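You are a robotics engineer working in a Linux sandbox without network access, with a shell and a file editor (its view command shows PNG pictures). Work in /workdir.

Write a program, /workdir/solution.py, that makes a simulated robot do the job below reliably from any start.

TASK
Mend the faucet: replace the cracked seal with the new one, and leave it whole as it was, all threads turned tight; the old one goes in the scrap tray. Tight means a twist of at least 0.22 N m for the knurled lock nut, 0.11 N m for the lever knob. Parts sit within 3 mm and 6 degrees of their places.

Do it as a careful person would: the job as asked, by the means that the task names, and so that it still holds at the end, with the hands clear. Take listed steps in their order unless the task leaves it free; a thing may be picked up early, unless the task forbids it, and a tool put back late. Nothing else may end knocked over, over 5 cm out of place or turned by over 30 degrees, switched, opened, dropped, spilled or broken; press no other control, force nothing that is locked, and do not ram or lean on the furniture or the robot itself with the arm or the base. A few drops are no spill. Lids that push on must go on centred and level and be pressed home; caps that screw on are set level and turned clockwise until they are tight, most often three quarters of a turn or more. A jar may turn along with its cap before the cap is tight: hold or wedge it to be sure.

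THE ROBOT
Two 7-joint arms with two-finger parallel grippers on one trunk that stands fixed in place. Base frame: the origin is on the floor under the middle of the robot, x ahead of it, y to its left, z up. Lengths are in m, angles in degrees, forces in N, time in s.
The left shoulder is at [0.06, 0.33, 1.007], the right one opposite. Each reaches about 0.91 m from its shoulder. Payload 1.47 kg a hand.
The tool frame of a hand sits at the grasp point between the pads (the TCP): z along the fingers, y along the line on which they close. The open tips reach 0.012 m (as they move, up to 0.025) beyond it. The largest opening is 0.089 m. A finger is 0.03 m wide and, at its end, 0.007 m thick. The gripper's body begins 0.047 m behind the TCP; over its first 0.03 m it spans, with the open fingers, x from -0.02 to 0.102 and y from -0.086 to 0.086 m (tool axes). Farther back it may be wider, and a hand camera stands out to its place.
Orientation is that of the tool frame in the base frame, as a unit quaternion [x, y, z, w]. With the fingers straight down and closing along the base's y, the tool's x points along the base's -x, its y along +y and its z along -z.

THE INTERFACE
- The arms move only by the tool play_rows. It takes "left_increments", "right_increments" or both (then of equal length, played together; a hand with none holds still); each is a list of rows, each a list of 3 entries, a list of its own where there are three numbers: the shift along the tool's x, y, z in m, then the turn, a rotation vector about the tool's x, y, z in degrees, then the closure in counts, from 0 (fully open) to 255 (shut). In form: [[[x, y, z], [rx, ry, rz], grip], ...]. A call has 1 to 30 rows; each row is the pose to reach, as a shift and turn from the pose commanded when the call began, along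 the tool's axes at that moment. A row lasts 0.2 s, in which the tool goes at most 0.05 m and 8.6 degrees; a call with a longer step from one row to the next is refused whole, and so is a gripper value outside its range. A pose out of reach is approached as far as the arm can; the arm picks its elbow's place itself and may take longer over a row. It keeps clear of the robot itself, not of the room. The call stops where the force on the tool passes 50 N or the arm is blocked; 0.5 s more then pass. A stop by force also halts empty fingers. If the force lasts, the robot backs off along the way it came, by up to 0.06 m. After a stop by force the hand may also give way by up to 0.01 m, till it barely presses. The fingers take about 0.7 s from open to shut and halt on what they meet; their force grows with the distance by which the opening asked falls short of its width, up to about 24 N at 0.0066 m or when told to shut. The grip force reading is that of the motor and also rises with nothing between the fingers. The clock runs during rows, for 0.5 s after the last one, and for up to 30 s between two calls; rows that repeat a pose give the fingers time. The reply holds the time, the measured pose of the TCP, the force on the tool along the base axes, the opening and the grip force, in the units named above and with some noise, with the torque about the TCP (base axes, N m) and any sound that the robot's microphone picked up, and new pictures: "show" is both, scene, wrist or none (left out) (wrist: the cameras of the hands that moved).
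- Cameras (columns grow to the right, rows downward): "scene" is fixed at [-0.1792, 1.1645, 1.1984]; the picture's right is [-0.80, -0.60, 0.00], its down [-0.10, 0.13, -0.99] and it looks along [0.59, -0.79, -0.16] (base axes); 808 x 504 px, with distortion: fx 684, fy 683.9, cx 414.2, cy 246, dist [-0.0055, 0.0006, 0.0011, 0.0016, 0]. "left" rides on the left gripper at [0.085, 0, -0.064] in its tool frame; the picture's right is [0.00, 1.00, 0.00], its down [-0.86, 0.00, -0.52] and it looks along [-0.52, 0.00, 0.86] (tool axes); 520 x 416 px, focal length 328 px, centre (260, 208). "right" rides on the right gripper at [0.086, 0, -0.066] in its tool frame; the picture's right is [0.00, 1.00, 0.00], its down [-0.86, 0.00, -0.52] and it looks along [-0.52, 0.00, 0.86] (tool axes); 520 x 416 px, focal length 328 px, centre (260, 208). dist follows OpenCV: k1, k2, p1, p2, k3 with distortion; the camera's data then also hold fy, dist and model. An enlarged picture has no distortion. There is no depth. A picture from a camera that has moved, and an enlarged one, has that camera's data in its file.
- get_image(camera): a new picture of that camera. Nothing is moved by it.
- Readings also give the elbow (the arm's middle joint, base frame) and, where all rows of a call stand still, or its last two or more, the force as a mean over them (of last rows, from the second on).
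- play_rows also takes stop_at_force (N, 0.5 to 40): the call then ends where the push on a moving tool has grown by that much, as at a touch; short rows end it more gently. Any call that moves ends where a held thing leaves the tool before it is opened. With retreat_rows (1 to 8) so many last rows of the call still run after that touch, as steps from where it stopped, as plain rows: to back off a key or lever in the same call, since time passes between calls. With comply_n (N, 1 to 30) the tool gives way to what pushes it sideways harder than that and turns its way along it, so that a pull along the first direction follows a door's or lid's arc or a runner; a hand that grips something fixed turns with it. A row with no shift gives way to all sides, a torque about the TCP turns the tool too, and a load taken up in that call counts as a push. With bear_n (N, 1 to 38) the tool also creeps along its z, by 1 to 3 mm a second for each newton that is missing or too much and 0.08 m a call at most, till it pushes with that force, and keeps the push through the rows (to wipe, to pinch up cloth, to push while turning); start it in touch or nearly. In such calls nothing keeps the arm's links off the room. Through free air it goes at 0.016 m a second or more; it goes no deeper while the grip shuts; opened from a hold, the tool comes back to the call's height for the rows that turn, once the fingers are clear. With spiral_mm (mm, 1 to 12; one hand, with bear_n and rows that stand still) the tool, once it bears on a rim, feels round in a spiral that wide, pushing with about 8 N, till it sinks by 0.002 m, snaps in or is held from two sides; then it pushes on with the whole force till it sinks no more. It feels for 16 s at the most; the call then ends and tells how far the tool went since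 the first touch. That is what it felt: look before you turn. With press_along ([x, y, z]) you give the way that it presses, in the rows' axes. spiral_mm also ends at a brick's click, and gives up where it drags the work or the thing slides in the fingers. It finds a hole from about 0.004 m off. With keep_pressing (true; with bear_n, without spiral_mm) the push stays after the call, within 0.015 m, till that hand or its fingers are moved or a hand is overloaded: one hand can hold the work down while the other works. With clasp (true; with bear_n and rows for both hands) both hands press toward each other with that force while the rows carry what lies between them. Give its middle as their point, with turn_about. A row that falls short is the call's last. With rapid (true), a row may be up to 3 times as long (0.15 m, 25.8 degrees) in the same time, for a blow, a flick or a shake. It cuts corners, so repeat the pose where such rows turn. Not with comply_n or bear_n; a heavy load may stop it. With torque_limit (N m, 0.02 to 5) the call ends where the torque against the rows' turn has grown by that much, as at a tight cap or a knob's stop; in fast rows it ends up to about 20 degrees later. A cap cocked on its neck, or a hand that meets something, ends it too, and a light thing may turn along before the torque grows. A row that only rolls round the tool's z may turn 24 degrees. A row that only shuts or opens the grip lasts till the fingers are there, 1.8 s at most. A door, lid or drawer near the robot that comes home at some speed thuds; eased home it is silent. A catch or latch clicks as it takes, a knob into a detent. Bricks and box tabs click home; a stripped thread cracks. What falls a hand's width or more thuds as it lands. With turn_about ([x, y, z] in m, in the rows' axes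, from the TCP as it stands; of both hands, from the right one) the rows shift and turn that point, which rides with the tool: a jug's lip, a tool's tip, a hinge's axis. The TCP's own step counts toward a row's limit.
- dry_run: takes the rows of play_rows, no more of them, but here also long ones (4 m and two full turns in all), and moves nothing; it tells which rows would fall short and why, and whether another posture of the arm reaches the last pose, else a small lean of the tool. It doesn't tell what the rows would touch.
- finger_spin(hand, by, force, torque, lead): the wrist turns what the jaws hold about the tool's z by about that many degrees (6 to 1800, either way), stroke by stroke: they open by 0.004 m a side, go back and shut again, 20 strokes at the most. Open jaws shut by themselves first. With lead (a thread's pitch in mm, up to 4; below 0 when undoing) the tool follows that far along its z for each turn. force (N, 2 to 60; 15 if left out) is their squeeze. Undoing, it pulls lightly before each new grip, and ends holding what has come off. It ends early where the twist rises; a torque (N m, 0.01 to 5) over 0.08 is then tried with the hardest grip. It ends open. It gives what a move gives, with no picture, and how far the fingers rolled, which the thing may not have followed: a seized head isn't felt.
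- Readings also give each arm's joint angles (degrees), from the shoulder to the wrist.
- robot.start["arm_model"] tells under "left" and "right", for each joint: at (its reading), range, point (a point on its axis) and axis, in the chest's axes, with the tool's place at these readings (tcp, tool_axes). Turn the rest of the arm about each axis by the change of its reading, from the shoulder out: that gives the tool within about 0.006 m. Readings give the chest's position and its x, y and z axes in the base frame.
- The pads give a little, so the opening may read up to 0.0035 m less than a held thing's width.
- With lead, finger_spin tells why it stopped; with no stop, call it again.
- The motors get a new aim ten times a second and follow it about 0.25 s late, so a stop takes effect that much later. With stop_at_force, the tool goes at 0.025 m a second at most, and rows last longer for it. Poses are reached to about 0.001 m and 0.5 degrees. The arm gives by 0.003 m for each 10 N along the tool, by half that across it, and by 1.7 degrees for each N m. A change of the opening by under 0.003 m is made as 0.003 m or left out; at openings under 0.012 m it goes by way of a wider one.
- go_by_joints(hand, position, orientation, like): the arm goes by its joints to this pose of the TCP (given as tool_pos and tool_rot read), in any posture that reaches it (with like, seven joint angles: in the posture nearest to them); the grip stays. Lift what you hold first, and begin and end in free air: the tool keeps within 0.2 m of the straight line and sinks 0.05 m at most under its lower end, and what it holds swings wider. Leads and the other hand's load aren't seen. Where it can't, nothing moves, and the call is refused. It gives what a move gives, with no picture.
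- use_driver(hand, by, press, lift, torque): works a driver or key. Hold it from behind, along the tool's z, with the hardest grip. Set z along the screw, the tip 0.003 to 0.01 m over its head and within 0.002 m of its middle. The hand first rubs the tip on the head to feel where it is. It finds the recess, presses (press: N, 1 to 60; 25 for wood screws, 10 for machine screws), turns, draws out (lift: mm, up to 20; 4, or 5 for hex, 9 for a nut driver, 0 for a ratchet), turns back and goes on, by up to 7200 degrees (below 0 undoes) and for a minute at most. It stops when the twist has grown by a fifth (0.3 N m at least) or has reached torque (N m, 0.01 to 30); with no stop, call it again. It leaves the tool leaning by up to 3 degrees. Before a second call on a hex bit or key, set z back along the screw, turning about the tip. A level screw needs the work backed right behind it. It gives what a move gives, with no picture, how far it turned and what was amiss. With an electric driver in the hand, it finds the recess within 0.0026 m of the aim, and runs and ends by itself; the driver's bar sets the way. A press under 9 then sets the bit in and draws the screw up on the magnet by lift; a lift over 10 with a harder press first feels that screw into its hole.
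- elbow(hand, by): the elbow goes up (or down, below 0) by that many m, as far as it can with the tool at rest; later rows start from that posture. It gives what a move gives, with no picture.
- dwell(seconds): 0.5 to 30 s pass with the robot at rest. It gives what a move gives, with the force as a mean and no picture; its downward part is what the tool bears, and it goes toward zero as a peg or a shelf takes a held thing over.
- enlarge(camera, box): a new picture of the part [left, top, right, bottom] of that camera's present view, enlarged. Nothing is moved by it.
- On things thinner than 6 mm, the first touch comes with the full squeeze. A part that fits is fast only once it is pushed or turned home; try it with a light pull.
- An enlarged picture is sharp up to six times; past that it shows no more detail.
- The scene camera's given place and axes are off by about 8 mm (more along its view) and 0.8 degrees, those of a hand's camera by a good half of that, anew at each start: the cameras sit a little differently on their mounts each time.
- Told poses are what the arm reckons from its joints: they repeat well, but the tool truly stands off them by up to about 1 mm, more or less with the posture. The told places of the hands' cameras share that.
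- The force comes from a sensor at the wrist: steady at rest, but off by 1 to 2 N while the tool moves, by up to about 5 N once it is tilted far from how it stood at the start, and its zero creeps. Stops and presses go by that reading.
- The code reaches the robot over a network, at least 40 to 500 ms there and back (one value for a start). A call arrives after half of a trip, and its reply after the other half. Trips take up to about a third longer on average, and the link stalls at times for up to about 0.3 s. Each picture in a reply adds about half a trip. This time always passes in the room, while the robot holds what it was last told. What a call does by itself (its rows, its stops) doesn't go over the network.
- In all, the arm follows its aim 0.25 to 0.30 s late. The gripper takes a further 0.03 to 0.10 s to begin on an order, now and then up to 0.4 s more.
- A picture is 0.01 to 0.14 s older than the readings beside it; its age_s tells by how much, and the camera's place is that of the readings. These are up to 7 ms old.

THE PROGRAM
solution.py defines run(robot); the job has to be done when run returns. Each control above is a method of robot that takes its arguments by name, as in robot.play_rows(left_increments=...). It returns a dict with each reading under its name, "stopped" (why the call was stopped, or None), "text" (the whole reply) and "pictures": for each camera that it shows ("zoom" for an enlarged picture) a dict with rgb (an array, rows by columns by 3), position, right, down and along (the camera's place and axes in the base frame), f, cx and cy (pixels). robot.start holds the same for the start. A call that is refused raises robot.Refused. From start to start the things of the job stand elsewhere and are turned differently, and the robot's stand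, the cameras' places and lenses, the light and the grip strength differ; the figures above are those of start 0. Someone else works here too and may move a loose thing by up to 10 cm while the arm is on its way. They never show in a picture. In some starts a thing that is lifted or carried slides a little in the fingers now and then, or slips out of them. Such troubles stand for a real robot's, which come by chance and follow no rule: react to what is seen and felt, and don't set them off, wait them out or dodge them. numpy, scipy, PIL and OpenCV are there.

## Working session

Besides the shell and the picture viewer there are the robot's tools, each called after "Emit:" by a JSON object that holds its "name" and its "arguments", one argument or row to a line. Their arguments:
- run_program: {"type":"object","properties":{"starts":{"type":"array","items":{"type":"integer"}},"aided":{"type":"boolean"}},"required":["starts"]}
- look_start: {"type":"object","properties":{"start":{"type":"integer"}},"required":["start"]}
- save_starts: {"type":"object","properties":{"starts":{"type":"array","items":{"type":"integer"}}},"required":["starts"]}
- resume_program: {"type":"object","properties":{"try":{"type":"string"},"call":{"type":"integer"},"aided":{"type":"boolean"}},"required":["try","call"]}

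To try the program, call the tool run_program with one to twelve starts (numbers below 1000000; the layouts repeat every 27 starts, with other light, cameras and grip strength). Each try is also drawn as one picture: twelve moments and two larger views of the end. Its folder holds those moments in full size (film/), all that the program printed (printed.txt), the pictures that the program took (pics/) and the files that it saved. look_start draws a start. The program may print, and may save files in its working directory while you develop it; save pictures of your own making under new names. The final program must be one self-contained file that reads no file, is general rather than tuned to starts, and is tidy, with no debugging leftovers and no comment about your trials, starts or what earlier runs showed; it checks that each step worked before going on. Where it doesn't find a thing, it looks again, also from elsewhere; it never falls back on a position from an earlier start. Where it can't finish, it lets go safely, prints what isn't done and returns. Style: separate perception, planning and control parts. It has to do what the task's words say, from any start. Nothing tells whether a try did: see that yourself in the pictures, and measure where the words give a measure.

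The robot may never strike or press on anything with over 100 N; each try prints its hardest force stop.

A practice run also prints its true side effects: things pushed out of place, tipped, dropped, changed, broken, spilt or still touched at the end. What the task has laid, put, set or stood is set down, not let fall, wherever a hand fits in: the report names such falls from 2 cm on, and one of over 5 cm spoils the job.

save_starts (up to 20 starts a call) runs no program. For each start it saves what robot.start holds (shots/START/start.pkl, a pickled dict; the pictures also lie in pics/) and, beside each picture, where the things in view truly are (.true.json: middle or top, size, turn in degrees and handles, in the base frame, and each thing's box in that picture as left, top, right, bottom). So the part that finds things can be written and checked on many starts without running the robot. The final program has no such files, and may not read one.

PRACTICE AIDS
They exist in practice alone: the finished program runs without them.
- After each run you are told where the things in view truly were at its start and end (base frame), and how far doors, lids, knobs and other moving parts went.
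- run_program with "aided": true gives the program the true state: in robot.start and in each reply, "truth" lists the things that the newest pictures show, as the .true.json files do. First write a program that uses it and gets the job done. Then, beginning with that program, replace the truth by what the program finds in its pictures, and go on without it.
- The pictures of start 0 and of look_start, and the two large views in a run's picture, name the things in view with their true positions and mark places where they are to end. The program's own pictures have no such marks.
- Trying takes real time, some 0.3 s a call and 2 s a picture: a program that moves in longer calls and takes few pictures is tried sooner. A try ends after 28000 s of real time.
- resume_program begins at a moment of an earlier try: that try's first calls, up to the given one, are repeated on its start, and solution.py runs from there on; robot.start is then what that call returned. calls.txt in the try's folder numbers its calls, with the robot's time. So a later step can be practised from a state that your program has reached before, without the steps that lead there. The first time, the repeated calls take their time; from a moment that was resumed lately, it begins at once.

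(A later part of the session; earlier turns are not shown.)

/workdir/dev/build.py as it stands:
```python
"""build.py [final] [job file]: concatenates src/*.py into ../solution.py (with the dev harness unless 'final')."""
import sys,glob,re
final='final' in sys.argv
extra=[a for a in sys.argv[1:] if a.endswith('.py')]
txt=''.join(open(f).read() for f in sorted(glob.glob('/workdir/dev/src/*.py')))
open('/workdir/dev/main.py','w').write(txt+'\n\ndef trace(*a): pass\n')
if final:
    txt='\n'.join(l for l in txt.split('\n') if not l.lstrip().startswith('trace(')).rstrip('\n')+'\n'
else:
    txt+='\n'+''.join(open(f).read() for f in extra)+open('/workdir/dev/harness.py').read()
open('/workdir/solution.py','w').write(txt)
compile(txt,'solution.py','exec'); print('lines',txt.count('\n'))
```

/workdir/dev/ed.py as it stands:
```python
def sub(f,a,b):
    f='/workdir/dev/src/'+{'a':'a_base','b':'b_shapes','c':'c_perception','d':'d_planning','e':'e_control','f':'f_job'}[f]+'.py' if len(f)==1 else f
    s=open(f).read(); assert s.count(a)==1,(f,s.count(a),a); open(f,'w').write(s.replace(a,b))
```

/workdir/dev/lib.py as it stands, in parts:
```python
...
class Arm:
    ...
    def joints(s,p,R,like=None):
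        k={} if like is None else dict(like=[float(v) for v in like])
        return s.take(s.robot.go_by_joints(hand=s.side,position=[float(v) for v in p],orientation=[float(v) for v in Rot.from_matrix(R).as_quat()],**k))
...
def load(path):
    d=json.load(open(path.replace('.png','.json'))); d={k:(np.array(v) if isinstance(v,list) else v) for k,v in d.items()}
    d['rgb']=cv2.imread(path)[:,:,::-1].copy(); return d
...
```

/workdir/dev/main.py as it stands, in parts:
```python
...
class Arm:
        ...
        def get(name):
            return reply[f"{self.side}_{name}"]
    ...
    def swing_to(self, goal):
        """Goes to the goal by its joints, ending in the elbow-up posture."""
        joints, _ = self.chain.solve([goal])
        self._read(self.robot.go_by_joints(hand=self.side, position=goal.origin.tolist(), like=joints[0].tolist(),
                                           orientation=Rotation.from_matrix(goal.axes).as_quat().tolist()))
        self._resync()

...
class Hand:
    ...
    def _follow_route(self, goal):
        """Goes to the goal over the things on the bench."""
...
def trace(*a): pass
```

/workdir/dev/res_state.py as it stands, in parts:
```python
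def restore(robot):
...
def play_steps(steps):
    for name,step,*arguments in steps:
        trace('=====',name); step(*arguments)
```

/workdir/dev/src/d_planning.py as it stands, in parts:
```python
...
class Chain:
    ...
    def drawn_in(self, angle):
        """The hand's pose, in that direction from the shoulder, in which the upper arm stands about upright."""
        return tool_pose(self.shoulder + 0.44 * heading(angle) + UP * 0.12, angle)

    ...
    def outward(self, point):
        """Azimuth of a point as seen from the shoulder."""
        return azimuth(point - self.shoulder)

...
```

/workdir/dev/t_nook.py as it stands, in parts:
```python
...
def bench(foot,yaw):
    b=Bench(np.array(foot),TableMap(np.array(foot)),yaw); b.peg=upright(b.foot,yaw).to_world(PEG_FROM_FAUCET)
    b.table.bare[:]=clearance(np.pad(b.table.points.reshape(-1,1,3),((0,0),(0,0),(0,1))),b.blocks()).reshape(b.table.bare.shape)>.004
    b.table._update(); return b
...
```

```bash
cd /workdir/runs && awk '/===== take off the faucet lever/{f=1} f{print}' 076_start4009/trace.txt | cut -c1-190 | head -50
```

```text
[132 244s] ===== take off the faucet lever
[138 254s] at [0.6432 0.2341 0.9947] [-44.6   0.   -0. ] [ 21.5  24.  -15.7  81.6   6.5  75.3 -39.2]
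[140 259s] grip faucet lever 0.0388 23.7 [-0.3  0.5  0.4]
[141 262s] sloped 0.05529 0.1843
      STOP[143] stopped in row 1 (left hand): the held thing left the tool; the commanded pose is now the measured one
      SOUND ['heard: thud']
[146 270s] at [0.6353 0.0494 0.8431] [-25.8  -0.1   0.2] [ 34.   40.8 -11.1  80.    8.2  60.   -4.3]
      TRUE dome cover [0.643 0.234 0.905] yaw -43.0 tilt 0
      TRUE faucet lever [0.93  0.086 0.755] yaw 12.0 tilt 90
      TRUE scrap tray [ 0.843 -0.014  0.754] yaw -70.0 tilt 0
[147 270s] park faucet lever <[0.6357 0.0498 0.7407] yaw -26.0 lean 0.0> 0.07122
[148 272s] dropped faucet lever <[0.6438 0.2316 0.9708] yaw -44.2 lean 0.1>
[154 281s] at [0.644  0.2339 0.9953] [-44.2   0.1   0. ] [ 20.2  24.  -14.1  81.4   6.   75.3 -38.5]
[156 286s] grip faucet lever 0.0097 23.8 [-2.4 -0.7  0.2]
[159 290s] at [0.6442 0.2338 0.9951] [-44.3   0.1   0. ] [ 19.6  24.  -13.4  81.4   5.6  75.2 -38.3]
[162 295s] at [0.6229 0.2591 0.9703] [-54.5  30.9  -0. ] [  9.4   7.6 -10.  114.6  38.   45.6 -78.8]
[163 295s] lying faucet lever <[0.6601 0.3643 0.7407] yaw 83.1 lean 0.0> 0.1745 [-0.0344 -0.007   0.2192]
[163 295s] lying faucet lever <[0.6601 0.3643 0.7407] yaw 83.1 lean 0.0> 0.1745 [-0.0344 -0.007   0.2192]
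[163 295s] lying faucet lever <[0.6437 0.2338 0.7957] yaw 0.0 lean 0.0> 0 [-0.0344 -0.007   0.2192]
[167 304s] at [0.696  0.0575 0.9709] [-7.3 30.9 -0.1] [ 43.3  26.  -21.6  95.7  -0.4  30.4  19.3]
[168 304s] lying faucet lever <[0.7303 0.0535 0.7407] yaw 0.0 lean 0.0> 0 [ 0.4558 -0.9036 -0.254 ]
[168 304s] lying faucet lever <[0.7303 0.0535 0.7407] yaw 0.0 lean 0.0> 0 [ 0.4558 -0.9036 -0.254 ]
[168 304s] lying faucet lever <[0.6437 0.2338 0.7957] yaw 0.0 lean 0.0> 0 [ 0.4558 -0.9036 -0.254 ]
[169 304s] forms faucet lever <[0.9157 0.0818 0.7407] yaw 0.0 lean 0.0> [0.16, 0.2] <[0.8972 0.0772 0.7407] yaw 18.8 lean 0.0>
[170 304s] forms faucet lever <[ 0.8157 -0.0742  0.7407] yaw 0.0 lean 0.0> [0.0, 0.05] <[ 0.8337 -0.0946  0.7407] yaw 43.1 lean 0.0>
[171 304s] forms faucet lever <[ 0.8877 -0.0742  0.7407] yaw 0.0 lean 0.0> [0.0, 0.0] <[ 0.8877 -0.0742  0.7407] yaw 0.0 lean 0.0>
[174 318s] at [0.5529 0.0925 0.9706] [-104.1   31.1    0. ] [   6.3   14.1    8.7  103.2   31.9   66.1 -103.4]
[175 318s] lying faucet lever <[0.4085 0.0929 0.7407] yaw -80.0 lean 0.0> 0.2302 [-0.4372 -0.099  -0.3535]
[176 318s] forms faucet lever <[0.4085 0.0929 0.7407] yaw -80.0 lean 0.0> [0.17, 0.18] <[0.4078 0.0948 0.7407] yaw 95.4 lean 0.0>
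[176 318s] lying faucet lever <[0.4373 0.0643 0.7407] yaw -118.1 lean 0.0> 0.2039 [-0.4416 -0.1011 -0.1495]
[177 318s] forms faucet lever <[0.4373 0.0643 0.7407] yaw -118.1 lean 0.0> [0.14, 0.16] <[0.4329 0.0673 0.7407] yaw 62.9 lean 0.0>
[177 318s] lying faucet lever <[0.6437 0.2338 0.7957] yaw 0.0 lean 0.0> 0 [-0.4416 -0.1011 -0.1495]
[179 329s] at [0.809  0.214  0.9707] [-24.   31.3  -0.1] [ 15.9  39.2 -12.9  73.1  25.7  40.4 -31.6]
[180 329s] lying faucet lever <[0.7177 0.2504 0.7407] yaw 141.2 lean 0.0> 0.2579 [-0.0278 -0.0095 -0.1235]
[181 329s] forms faucet lever <[0.7177 0.2504 0.7407] yaw 141.2 lean 0.0> [0.22, 0.24] <[0.7207 0.2355 0.7407] yaw -44.8 lean 0.0>
[181 329s] lying faucet lever <[0.9007 0.0785 0.7407] yaw 17.9 lean 0.0> 0.2308 [-0.3326 -0.0756 -0.152 ]
[182 329s] forms faucet lever <[0.9007 0.0785 0.7407] yaw 17.9 lean 0.0> [0.22, 0.21] <[0.9006 0.0788 0.7407] yaw 16.6 lean 0.0>
[182 329s] lying faucet lever <[0.6437 0.2338 0.7957] yaw 0.0 lean 0.0> 0 [-0.3326 -0.0756 -0.152 ]
[183 329s] forms faucet lever <[0.8717 0.4578 0.7407] yaw 0.0 lean 0.0> [0.06, 0.21] <[0.856  0.4731 0.7407] yaw 65.6 lean 0.0>
[184 329s] forms faucet lever <[0.9037 0.0658 0.7407] yaw 0.0 lean 0.0> [0.0, 0.0] <[0.9037 0.0658 0.7407] yaw 0.0 lean 0.0>
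[185 329s] forms faucet lever <[ 0.8837 -0.0822  0.7407] yaw 0.0 lean 0.0> [0.0, 0.0] <[ 0.8837 -0.0822  0.7407] yaw 0.0 lean 0.0>
[186 329s] forms faucet lever <[0.8597 0.4658 0.7407] yaw 0.0 lean 0.0> [0.0, 0.0] <[0.8597 0.4658 0.7407] yaw 0.0 lean 0.0>
[189 346s] at [0.4192 0.2455 0.9704] [35.7 30.9 -0.2] [ 47.7 -32.3 -18.8 150.1 -47.2  56.7  91.8]
[190 346s] lying faucet lever <[0.5198 0.3402 0.7407] yaw -36.8 lean 0.0> 0.2934 [-0.3204 -0.1138  0.0348]
[191 346s] forms faucet lever <[0.5198 0.3402 0.7407] yaw -36.8 lean 0.0> [0.28, 0.32] <[0.5113 0.3388 0.7407] yaw 158.0 lean 0.0>
[193 353s] elbow [ 46.4   7.7 -54.7 110.9   7.1  64.7  35.1]
[196 356s] at [0.5529 0.3794 0.9036] [46.2 -0.1  0. ] [ 46.3  14.9 -55.2 116.7  14.9  55.6  29.5]
[197 356s] forms faucet lever <[0.5113 0.3388 0.7407] yaw 158.0 lean 0.0> [0.0, 0.0] <[0.5113 0.3388 0.7407] yaw 158.0 lean 0.0>
[197 356s] elbow [ 46.3  14.9 -55.2 116.7  14.9  55.6  29.5]
[204 369s] at [0.4196 0.2453 0.9703] [35.9 30.8 -0.1] [ 29.  -30.5  -2.6 151.1 -37.9  50.5  84.9]
```

```bash
cd /workdir/dev && cat t_land.py | head -40
```

```text
from off import *
for d in sorted(glob.glob('/workdir/runs/05[13]_start*')):
    txt=open(d+'/trace.txt').read(); m=re.search(r'\[(\d+) \d+s\] in tray (\[.*?\])',txt)
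    if not m: continue
    log=pickle.load(open(d+'/log.pkl','rb'))['log']; n=int(m[1]); r=log[n][2]
    tool=Pose(r['left_tool_pos'],Rotation.from_quat(r['left_tool_rot']).as_matrix()); yaw,tilt,_=tool_angles(tool.axes)
    def tr(k,name): return [t for t in log[k][2].get('truth') or [] if t['name']==name and 'centre' in t]
    k=[k for k in range(n,n+6) if log[k][2].get('pictures')][0]; s,t=tr(k,'cracked seal'),[t for t in log[k][2]['truth'] if t['name']=='scrap tray']
    k0=[k for k in range(n-5,n) if log[k][2].get('pictures')][-1]; s0=tr(k0,'cracked seal'); r0=log[k0-1][2]; tool0=Pose(r0['left_tool_pos'],Rotation.from_quat(r0['left_tool_rot']).as_matrix())
    c=np.array(t[0].get('centre',t[0].get('top')))
    print(d[-12:],round(tilt),m[2],(turn('z',-yaw)@(np.array(s[0]['centre'])-c)*1000).round()[:2],s0 and (tool0.to_local(s0[0]['centre'])*1000).round(),s0 and s0[0].get('tilt'))
```

```bash
cd /workdir/dev && cat > t_drops.py <<'EOF'
import pickle,glob,re,collections
runs=0; C=collections.Counter()
for d in sorted(glob.glob('../runs/0[4-9]*')):
    try: T=open(d+'/trace.txt').read().split('\n')
    except Exception: continue
    if not any('yaws' in l for l in T): continue
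    runs+=1; step=''
    out=[]
    for i,l in enumerate(T):
        if '=====' in l: step=l.split('===== ')[1]
        if 'left the tool' in l:
            thud=any('SOUND' in x for x in T[i:i+3])
            out.append((step[:28],thud))
            C[step[:28],thud]+=1
    p=open(d+'/printed.txt').read().split('\n')[0]
    if 'Stopped' in p: print(d[8:],p[:70],out)
print(runs); 
for k,v in sorted(C.items()): print(k,v)
EOF
python3 t_drops.py | cut -c1-230
```

```text
040_start10 Stopped: the new seal is not where it was hung. Not done: fit the new  []
040_start11 Stopped: the new seal is not where it was hung. Not done: fit the new  []
040_start13 Stopped: the spout does not go down to its seat. Not done: put back th [('put the cracked seal in the ', False)]
040_start8 Stopped: the hand cannot get at the new seal. Not done: fit the new se [('fit the new seal', True)]
042_start10 Stopped: the spout does not go on. Not done: set the spout and its top []
042_start11 Stopped: the hand cannot get at the faucet lever. Not done: put back t [('take off the faucet lever', True)]
042_start39 Stopped: the faucet lever cannot be brought to the faucet. Not done: p [('put back the faucet lever', False)]
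048_start37 Stopped: the spout with its top seal is not to be seen. Not done: put  [('put the cracked seal in the ', False)]
048_start55 Stopped: the lever knob has been lost. Not done: put back the lever kn []
050_start83 Stopped: the scrap tray does not stay where it is seen. Not done: put  [('take off the knurled lock nu', True)]
051_start110 Stopped: the arm was stopped on its way (stopped in row 5 (left hand): []
052_start137 Stopped: there is no free place for the cracked seal. Not done: put th []
052_start138 Stopped: the faucet lever has been lost. Not done: take off the faucet [('take off the faucet lever', True)]
052_start143 Stopped: the arm was stopped on its way (stopped in row 2 (left hand): []
058_start69 Stopped: the arm does not reach its goal. Not done: put the cracked se []
063_start101 Stopped: the dome cover has been lost. Not done: take off the dome cov [('take off the dome cover', True)]
063_start245 Stopped: there is no free place for the glide ring. Not done: take off []
073_start3001 Stopped: the spout with its top seal is not to be seen. Not done: put  [('put back the spout and its t', True)]
073_start3008 Stopped: the spout with its top seal is not to be seen. Not done: set  []
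075_start4009 Stopped: the new seal does not go down to its seat. Not done: fit the  [('put the cracked seal in the ', False), ('fit the new seal', False), ('fit the new seal', False)]
075_start4011 Stopped: the arm does not reach its goal. Not done: take off the dome  []
076_start4009 Stopped: the faucet lever has been lost. Not done: take off the faucet [('take off the faucet lever', True)]
156
('exp cock', False) 30
('fit the new seal', False) 7
('fit the new seal', True) 4
('put back the dome cover', False) 4
('put back the dome cover', True) 6
('put back the faucet lever', False) 6
('put back the faucet lever', True) 1
('put back the knurled lock nu', False) 6
('put back the knurled lock nu', True) 1
('put back the spout and its t', True) 1
('put the cracked seal in the ', False) 27
('take off the dome cover', False) 4
('take off the dome cover', True) 2
('take off the faucet lever', False) 2
('take off the faucet lever', True) 5
('take off the glide ring', True) 5
('take off the knurled lock nu', False) 2
('take off the knurled lock nu', True) 4
```

```bash
cd /workdir/runs; for d in $(grep -l SOUND 0[4-7]*/trace.txt); do awk -v d=$d '/=====/{s=$0} /SOUND/{n=12; printf "%s %s :", substr(d,1,14), substr(s,index(s,"=====")+6,30); next} n>0{n--; if(/TRUE/ && !/tray|leaflet/) printf " %s", substr($0,12); if(n==0) print ""}' $d; done | sed 's/  */ /g' | cut -c1-210 | grep -v "^04[3-7]"
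```

```text
040_start8/tra fit the new seal : new seal [0.605 0.308 0.744] yaw -38.0 tilt 180
042_start11/tr take off the faucet lever : faucet lever [0.784 0.216 0.75 ] yaw -67.0 tilt 179 dome cover [0.678 0.459 0.821] yaw -70.0 tilt 0
042_start8/tra take off the dome cover : dome cover [0.52 0.251 0.747] yaw -94.0 tilt 0
042_start8/tra fit the new seal : new seal [0.624 0.339 0.744] yaw -114.0 tilt 0 new seal [0.624 0.339 0.794] yaw -114.0 tilt 0
042_start8/tra put back the dome cover : dome cover [0.521 0.249 0.747] yaw -109.0 tilt 0 dome cover [0.52 0.248 0.747] yaw -109.0 tilt 0
048_start11/tr put back the dome cover : dome cover [0.524 0.296 0.747] yaw -84.0 tilt 0
048_start35/tr fit the new seal : new seal [0.695 0.294 0.744] yaw 147.0 tilt 180
048_start37/tr put back the spout and its top :048_start37/tr put back the spout and its top : swivel spout [0.61 0.154 0.851] yaw -15.0 tilt 79 blue top seal [-0.186 -2.419 0.026] yaw -90.0 tilt 90048_start37/
048_start38/tr take off the faucet lever : faucet lever [0.709 0.451 0.751] yaw -2.0 tilt 0
048_start55/tr put back the lever knob :
049_start63/tr take off the glide ring :
050_start83/tr take off the knurled lock nut : swivel spout [0.567 0.197 0.866] yaw -24.0 tilt 1 blue top seal [0.643 0.163 0.872] yaw -44.0 tilt 1 glide ring [0.643 0.163 0.881] yaw -43.0 tilt 1 knurled lock n
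050_start85/tr fit the new seal : new seal [0.836 0.278 0.744] yaw 81.0 tilt 0
050_start86/tr fit the new seal : new seal [0.514 0.172 0.744] yaw -37.0 tilt 180
050_start90/tr put back the dome cover : dome cover [0.673 0.503 0.747] yaw -87.0 tilt 0
050_start90/tr put back the dome cover : dome cover [0.738 0.508 0.747] yaw 15.0 tilt 180
051_start114/t put back the dome cover : dome cover [0.539 0.229 0.747] yaw 97.0 tilt 180
051_start92/tr put back the knurled lock nut : knurled lock nut [0.536 0.448 0.746] yaw 15.0 tilt 0
051_start94/tr take off the glide ring : glide ring [0.539 0.495 0.744] yaw 5.0 tilt 0
052_start138/t take off the faucet lever :052_start138/t take off the faucet lever : faucet lever [ 0.145 -0.507 0.01 ] yaw 159.0 tilt 179
053_start144/t take off the faucet lever : faucet lever [0.705 0.1 0.751] yaw -27.0 tilt 0
053_start144/t take off the knurled lock nut : swivel spout [0.64 0.339 0.867] yaw -69.0 tilt 1 blue top seal [0.67 0.261 0.872] yaw -89.0 tilt 1 glide ring [0.67 0.261 0.881] yaw -88.0 tilt 1 knurled lock nut 
053_start144/t take off the glide ring : blue top seal [0.67 0.26 0.872] yaw -89.0 tilt 1 glide ring [0.504 0.06 0.744] yaw -133.0 tilt 0
055_start42/tr put back the faucet lever : faucet lever [0.476 0.041 0.751] yaw -73.0 tilt 0
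063_start101/t take off the dome cover :063_start101/t take off the dome cover :
063_start272/t put back the dome cover :
071_start1070/ take off the glide ring : swivel spout [0.691 0.339 0.866] yaw -69.0 tilt 1 blue top seal [0.72 0.26 0.872] yaw -89.0 tilt 1 glide ring [0.681 0.535 0.744] yaw -97.0 tilt 0 cracked seal [0.72 0.2
071_start1115/ take off the knurled lock nut : swivel spout [0.64 0.239 0.866] yaw -69.0 tilt 1 blue top seal [0.67 0.16 0.872] yaw -89.0 tilt 1 glide ring [0.67 0.16 0.881] yaw -89.0 tilt 1 knurled lock nut [0
073_start3001/ put back the spout and its top :073_start3001/ put back the spout and its top : swivel spout [1.338 0.699 0.02 ] yaw 140.0 tilt 90 blue top seal [1.921 0.904 0.026] yaw 179.0 tilt 90073_start3002
073_start3010/ take off the knurled lock nut : swivel spout [0.567 0.267 0.866] yaw -24.0 tilt 1 blue top seal [0.643 0.233 0.872] yaw -43.0 tilt 1 glide ring [0.643 0.233 0.881] yaw -43.0 tilt 1 knurled lock n
076_start4009/ take off the faucet lever : dome cover [0.643 0.234 0.905] yaw -43.0 tilt 0 faucet lever [0.93 0.086 0.755] yaw 12.0 tilt 90
```

```bash
cd /workdir/dev
python3 mkres.py 075_start4011 145; cat res_state.py > exp_res.py; cat >> exp_res.py <<'EOF'

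def run(robot):
    repair, steps = restore(robot)
    play_steps(steps[:2])
EOF
python3 build.py exp_res.py
```

```text
/workdir/runs/075_start4011 step take off the faucet lever from call 145 grip 132
lines 2525
```

Emit:
{"name": "resume_program", "arguments": {
  "try": "075_start4011",
  "call": 145
}}

```text
start 4011: the program ran to its end; ended at 266 s after 12 calls; force stops 0; side effects: none; picture: runs/077_start4011/film.png
truly, at the start (base frame, m): new seal middle [0.687, 0.191, 0.744], turned -164.0 degrees; swivel spout middle [0.568, 0.127, 0.868], turned -25.0 degrees; blue top seal middle [0.643, 0.092, 0.871], turned -45.0 degrees; glide ring middle [0.643, 0.092, 0.88], turned -45.0 degrees; dome cover middle [0.643, 0.092, 0.905], turned -45.0 degrees; faucet lever middle [0.666, 0.07, 0.923], turned -45.0 degrees; knurled lock nut middle [0.643, 0.092, 0.891], turned -45.0 degrees; lever knob middle [0.643, 0.092, 0.943], turned -45.0 degrees; cracked seal middle [0.643, 0.092, 0.812], turned -45.0 degrees; scrap tray top [0.827, -0.127, 0.743], turned -45.0 degrees
truly, at the end (base frame, m): new seal middle [0.687, 0.191, 0.744], turned -164.0 degrees; swivel spout middle [0.568, 0.127, 0.868], turned -25.0 degrees; blue top seal middle [0.643, 0.092, 0.871], turned -45.0 degrees; glide ring middle [0.643, 0.092, 0.88], turned -45.0 degrees; dome cover middle [0.643, 0.092, 0.905], turned -45.0 degrees; faucet lever middle [0.666, 0.07, 0.923], turned -45.0 degrees; knurled lock nut middle [0.643, 0.092, 0.891], turned -45.0 degrees; lever knob middle [0.54, -0.012, 0.75], turned -144.0 degrees; cracked seal middle [0.643, 0.092, 0.812], turned -45.0 degrees; scrap tray top [0.827, -0.127, 0.743], turned -45.0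 degrees
foot, self.clear + 0.04), self.outward if yaw is None else yaw))
    ~~~~~~~~~~~~^^^^^^^^^^^^^^^^^^^^^^^^^^^^^^^^^^^^^^^^^^^^^^^^^^^^^^^^^^^^^^^^^^^^^^^^^^^^^^^^^^^^^^^^^^^^^^^^
  File "solution.py", line 1492, in go
    self.travel(goal)
    ~~~~~~~~~~~^^^^^^
  File "solution.py", line 1499, in travel
    self._follow_route(pose)
    ~~~~~~~~~~~~~~~~~~^^^^^^
  File "solution.py", line 1514, in _follow_route
    self.arm.move(pose, step=0.03 if self.hold else 0.045, slack=0.02)
    ~~~~~~~~~~~~~^^^^^^^^^^^^^^^^^^^^^^^^^^^^^^^^^^^^^^^^^^^^^^^^^^^^^
  File "solution.py", line 1284, in move
    raise Failure("the arm does not reach its goal")
<run_path>.Failure: the arm does not reach its goal

calls 12 pics 1 sim 266.3 real 9 cpu 1
```

```bash
cd /workdir/runs; cut -c1-170 077_start4011/trace.txt | head -30; cd ../dev; python3 - <<'EOF'
import pickle
S=pickle.load(open('../runs/077_start4011/log.pkl','rb'))
for i,(n,k,r) in enumerate(S['log'][:16]): print(i,n,r.get('t'),r.get('left_tool_pos'),r.get('left_joint angles'))
EOF
```

```text
[2 256s] ===== take off the faucet lever
[3 257s] elbow [ 167.7  -53.6 -115.6   94.5  -52.2   66.5   30.2]
Traceback (most recent call last):
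  File "solution.py", line 2517, in run
    try: _run(_Rec(robot))
         ~~~~^^^^^^^^^^^^^
  File "solution.py", line 2473, in run
    play_steps(steps[:2])
    ~~~~~~~~~~^^^^^^^^^^^
  File "solution.py", line 2469, in play_steps
    trace('=====',name); step(*arguments)
                         ~~~~^^^^^^^^^^^^
  File "solution.py", line 1932, in lay_aside
    held = bench.is_at_post(near) and self.lift_off(part)
                                      ~~~~~~~~~~~~~^^^^^^
  File "solution.py", line 1914, in lift_off
    self.over_post(yaw)
    ~~~~~~~~~~~~~~^^^^^
  File "solution.py", line 1854, in over_post
    self.hand.go(tool_pose(at_height(self.bench.foot, self.clear + 0.04), self.outward if yaw is None else yaw))
    ~~~~~~~~~~~~^^^^^^^^^^^^^^^^^^^^^^^^^^^^^^^^^^^^^^^^^^^^^^^^^^^^^^^^^^^^^^^^^^^^^^^^^^^^^^^^^^^^^^^^^^^^^^^^
  File "solution.py", line 1492, in go
    self.travel(goal)
    ~~~~~~~~~~~^^^^^^
  File "solution.py", line 1499, in travel
    self._follow_route(pose)
    ~~~~~~~~~~~~~~~~~~^^^^^^
  File "solution.py", line 1514, in _follow_route
    self.arm.move(pose, step=0.03 if self.hold else 0.045, slack=0.02)
    ~~~~~~~~~~~~~^^^^^^^^^^^^^^^^^^^^^^^^^^^^^^^^^^^^^^^^^^^^^^^^^^^^^
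0 start 253.6 [0.5391, -0.0113, 0.8257] [167.5, -53.5, -115.5, 94.7, -52.2, 66.4, 30.2]
1 dwell 254.8 [0.5391, -0.0112, 0.8257] [167.5, -53.5, -115.5, 94.7, -52.2, 66.4, 30.2]
2 dwell 255.8 [0.5391, -0.0112, 0.8257] [167.5, -53.5, -115.5, 94.7, -52.2, 66.4, 30.2]
3 play_rows 257.0 [0.5398, -0.012, 0.8257] [167.7, -53.6, -115.6, 94.5, -52.2, 66.5, 30.2]
4 elbow 258.1 [0.5393, -0.0112, 0.8256] [173.8, -45.4, -126.9, 95.6, -40.9, 60.2, 24.6]
5 play_rows 260.7 [0.5404, -0.0118, 1.0915] [175.3, -49.3, -93.9, 59.9, -52.0, 105.8, 24.0]
6 play_rows 261.5 [0.5401, -0.0106, 1.0932] [175.1, -49.1, -93.8, 60.0, -51.8, 106.0, 24.0]
7 play_rows 262.3 [0.5403, -0.0104, 1.0952] [175.5, -49.0, -94.0, 59.3, -51.9, 106.3, 23.9]
8 play_rows 263.1 [0.5393, -0.0098, 1.0974] [175.5, -48.8, -93.9, 59.2, -51.7, 106.5, 23.8]
9 play_rows 263.9 [0.5397, -0.0093, 1.0986] [175.7, -48.8, -94.0, 58.7, -51.8, 106.8, 23.7]
10 play_rows 264.7 [0.54, -0.009, 1.1007] [176.1, -48.7, -94.1, 58.1, -51.8, 107.1, 23.5]
11 play_rows 265.5 [0.539, -0.0083, 1.1019] [174.9, -48.4, -93.5, 59.4, -51.6, 106.3, 23.8]
12 play_rows 266.3 [0.5394, -0.0077, 1.1042] [175.2, -48.3, -93.6, 58.8, -51.6, 106.7, 23.5]
```

```bash
cd /workdir/dev && cat > p78.py <<'EOF'
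from ed import sub
sub('f','''        """Goes to the goal. An upper arm that has wound itself up is first turned back, if the hand is empty."""
        arm = self.arm
        if self.hold is None and abs(arm.joints[2]) > 70:
            pose = arm.chain.drawn_in(arm.chain.outward(arm.aim.origin))
            self._follow_route(pose)
            with suppress(arm.robot.Refused):
                arm.swing_to(pose)
            trace('unwound', arm.joints)
        self._follow_route(goal)
''','''        """Goes to the goal. An upper arm that has wound itself up is first turned back, if the hand is empty."""
        arm = self.arm
        if self.hold is None and abs(arm.joints[2]) > 70:
            pose = arm.chain.drawn_in(arm.chain.outward(arm.aim.origin))
            with suppress(Failure):
                self._follow_route(pose)
            if arm.pose.origin[2] > self.bench.foot[2] + 0.3:
                with suppress(arm.robot.Refused):
                    arm.swing_to(pose)
            trace('unwound', arm.joints)
        self._follow_route(goal)
''')
EOF
PYTHONPATH=. python3 p78.py; python3 build.py exp_res.py
```

```text
lines 2527
```

Emit:
{"name": "resume_program", "arguments": {
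  "try": "075_start4011",
  "call": 145
}}

```text
start 4011: the program ran to its end; ended at 336 s after 53 calls; force stops 0; side effects: none; picture: runs/078_start4011/film.png
truly, at the start (base frame, m): new seal middle [0.687, 0.191, 0.744], turned -164.0 degrees; swivel spout middle [0.568, 0.127, 0.868], turned -25.0 degrees; blue top seal middle [0.643, 0.092, 0.871], turned -45.0 degrees; glide ring middle [0.643, 0.092, 0.88], turned -45.0 degrees; dome cover middle [0.643, 0.092, 0.905], turned -45.0 degrees; faucet lever middle [0.666, 0.07, 0.923], turned -45.0 degrees; knurled lock nut middle [0.643, 0.092, 0.891], turned -45.0 degrees; lever knob middle [0.643, 0.092, 0.943], turned -45.0 degrees; cracked seal middle [0.643, 0.092, 0.812], turned -45.0 degrees; scrap tray top [0.827, -0.127, 0.743], turned -45.0 degrees
truly, at the end (base frame, m): new seal middle [0.687, 0.191, 0.744], turned -164.0 degrees; swivel spout middle [0.568, 0.127, 0.868], turned -25.0 degrees; blue top seal middle [0.643, 0.092, 0.871], turned -45.0 degrees; glide ring middle [0.643, 0.092, 0.88], turned -45.0 degrees; dome cover middle [0.556, -0.092, 0.747], turned -64.0 degrees; faucet lever middle [0.472, -0.009, 0.751], turned -66.0 degrees; knurled lock nut middle [0.643, 0.092, 0.891], turned -45.0 degrees; lever knob middle [0.54, -0.012, 0.75], turned -144.0 degrees; cracked seal middle [0.643, 0.092, 0.812], turned -45.0 degrees; scrap tray top [0.827, -0.127, 0.743], turned -45.0 degrees; scrap tray middle [0.827, -0.127, 0.754], turned -45.0 degrees; leg socket middle [0.831, -0.322, 0.762], turned 45.0 degrees; leg socket middle [0.903, -0.25, 0.762], turned 45.0 degrees; toe kick clip middle [0.983, -0.174, 0.75], turned -57.0 degrees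; leg socket middle [0.889, -0.38, 0.762], turned 45.0 degrees
calls 53 pics 5 sim 335.9 real 66 cpu 2
```

```bash
cd /workdir/runs; cut -c1-170 078_start4011/trace.txt | head -20; cd ../dev; python3 - <<'EOF'
import pickle
S=pickle.load(open('../runs/078_start4011/log.pkl','rb'))
for i,(n,k,r) in enumerate(S['log'][:18]): print(i,n,r.get('t'),r.get('left_tool_pos'),r.get('left_joint angles'), r.get('stopped'))
EOF
```

```text
[2 256s] ===== take off the faucet lever
[3 257s] elbow [ 167.7  -53.6 -115.6   94.5  -52.2   66.5   30.2]
[13 270s] unwound [36.  -6.4 -0.4 97.7 -0.1 88.6  0.1]
[22 283s] at [0.6437 0.092  0.9947] [-46.5   0.3  -0.2] [ 24.6  32.7  -3.9  67.5   2.5  79.5 -25.6]
[24 288s] grip faucet lever 0.0387 26 [-0.2 -0.2 -0.1]
[25 290s] sloped 0.03947 0.1974
[28 296s] at [0.4597 0.0196 0.8424] [-68.   -0.3  -0. ] [ 33.2  16.2   4.8 118.2  -2.   45.8 -28.6]
[29 296s] park faucet lever <[0.4593 0.02   0.7408] yaw -67.8 lean 0.0> 0
[31 301s] down [ 0.3122 -0.5287 -0.5   ]
[35 305s] lying faucet lever <[0.4591 0.0198 0.7408] yaw -66.3 lean 0.0> 0.556 [-0.3564 -0.2719 -0.217 ]
[35 305s] ===== take off the dome cover
[40 313s] at [0.6428 0.092  0.9947] [-22.    0.1   0.1] [25.6 32.7 -5.  67.5  2.5 79.7 -1.2]
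[42 318s] grip dome cover 0.0497 25.6 [-0.3 -0.1  0. ]
[43 321s] sloped 0.04076 0.2038
[46 328s] at [ 0.5554 -0.0917  0.8402] [-40.2   0.    0.3] [40.4 42.8  0.2 76.4 -0.5 60.8  0.5]
[47 328s] park dome cover <[ 0.5553 -0.092   0.7408] yaw -40.4 lean 0.0> 0.03578
[49 332s] down [ 0.0368 -0.5178 -0.1   ]
[53 336s] lying dome cover <[ 0.5548 -0.0919  0.7408] yaw -40.7 lean 0.0> 0.5747 [-0.2221 -0.2415 -0.2709]
0 start 253.6 [0.5392, -0.0114, 0.8259] [167.5, -53.5, -115.5, 94.7, -52.2, 66.4, 30.2] None
1 dwell 254.8 [0.5392, -0.0113, 0.8259] [167.5, -53.5, -115.5, 94.7, -52.2, 66.4, 30.2] None
2 dwell 255.8 [0.5392, -0.0113, 0.8259] [167.5, -53.5, -115.5, 94.7, -52.2, 66.4, 30.2] None
3 play_rows 257.0 [0.5399, -0.012, 0.8258] [167.7, -53.6, -115.6, 94.5, -52.2, 66.5, 30.2] None
4 elbow 258.1 [0.5392, -0.0112, 0.8257] [173.8, -45.4, -126.9, 95.6, -40.9, 60.2, 24.6] None
5 play_rows 260.7 [0.5408, -0.0107, 1.0934] [175.0, -48.3, -95.1, 60.3, -50.6, 105.0, 23.9] None
6 play_rows 261.5 [0.5412, -0.01, 1.0944] [175.2, -49.6, -92.9, 59.6, -52.8, 106.4, 24.4] None
7 play_rows 262.3 [0.5404, -0.0092, 1.0968] [175.1, -49.4, -92.9, 59.5, -52.7, 106.6, 24.3] None
8 play_rows 263.1 [0.5403, -0.009, 1.0987] [175.5, -49.3, -93.0, 58.9, -52.7, 107.0, 24.2] None
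9 play_rows 263.9 [0.5406, -0.009, 1.1] [175.7, -49.2, -93.1, 58.5, -52.7, 107.2, 24.1] None
10 play_rows 264.7 [0.5404, -0.0086, 1.1028] [176.0, -49.1, -93.1, 58.0, -52.7, 107.5, 23.9] None
11 play_rows 265.5 [0.5396, -0.0079, 1.1037] [175.8, -48.9, -93.0, 58.1, -52.6, 107.6, 23.9] None
12 play_rows 266.3 [0.5394, -0.0081, 1.1045] [174.9, -49.0, -92.4, 58.8, -52.2, 106.9, 24.1] None
13 go_by_joints 270.0 [0.4184, 0.0747, 1.127] [36.0, -6.4, -0.4, 97.7, -0.1, 88.6, 0.1] None
14 play_rows 271.2 [0.4181, 0.0754, 1.0973] [35.8, -7.4, -0.3, 103.6, -0.1, 83.7, 0.1] None
15 play_rows 272.4 [0.4176, 0.0743, 1.0963] [35.9, -7.4, -0.3, 103.8, -0.1, 83.5, 0.2] None
16 play_rows 273.6 [0.4184, 0.0754, 1.0966] [35.8, -7.4, -0.3, 103.8, -0.1, 83.6, 0.1] None
17 play_rows 276.5 [0.643, 0.092, 1.0961] [23.1, 46.7, -3.5, 26.5, 2.8, 107.0, -24.9] None
```

```bash
cd /workdir/dev && python3 build.py && cp -r src src_v079
```

```text
lines 2506
```

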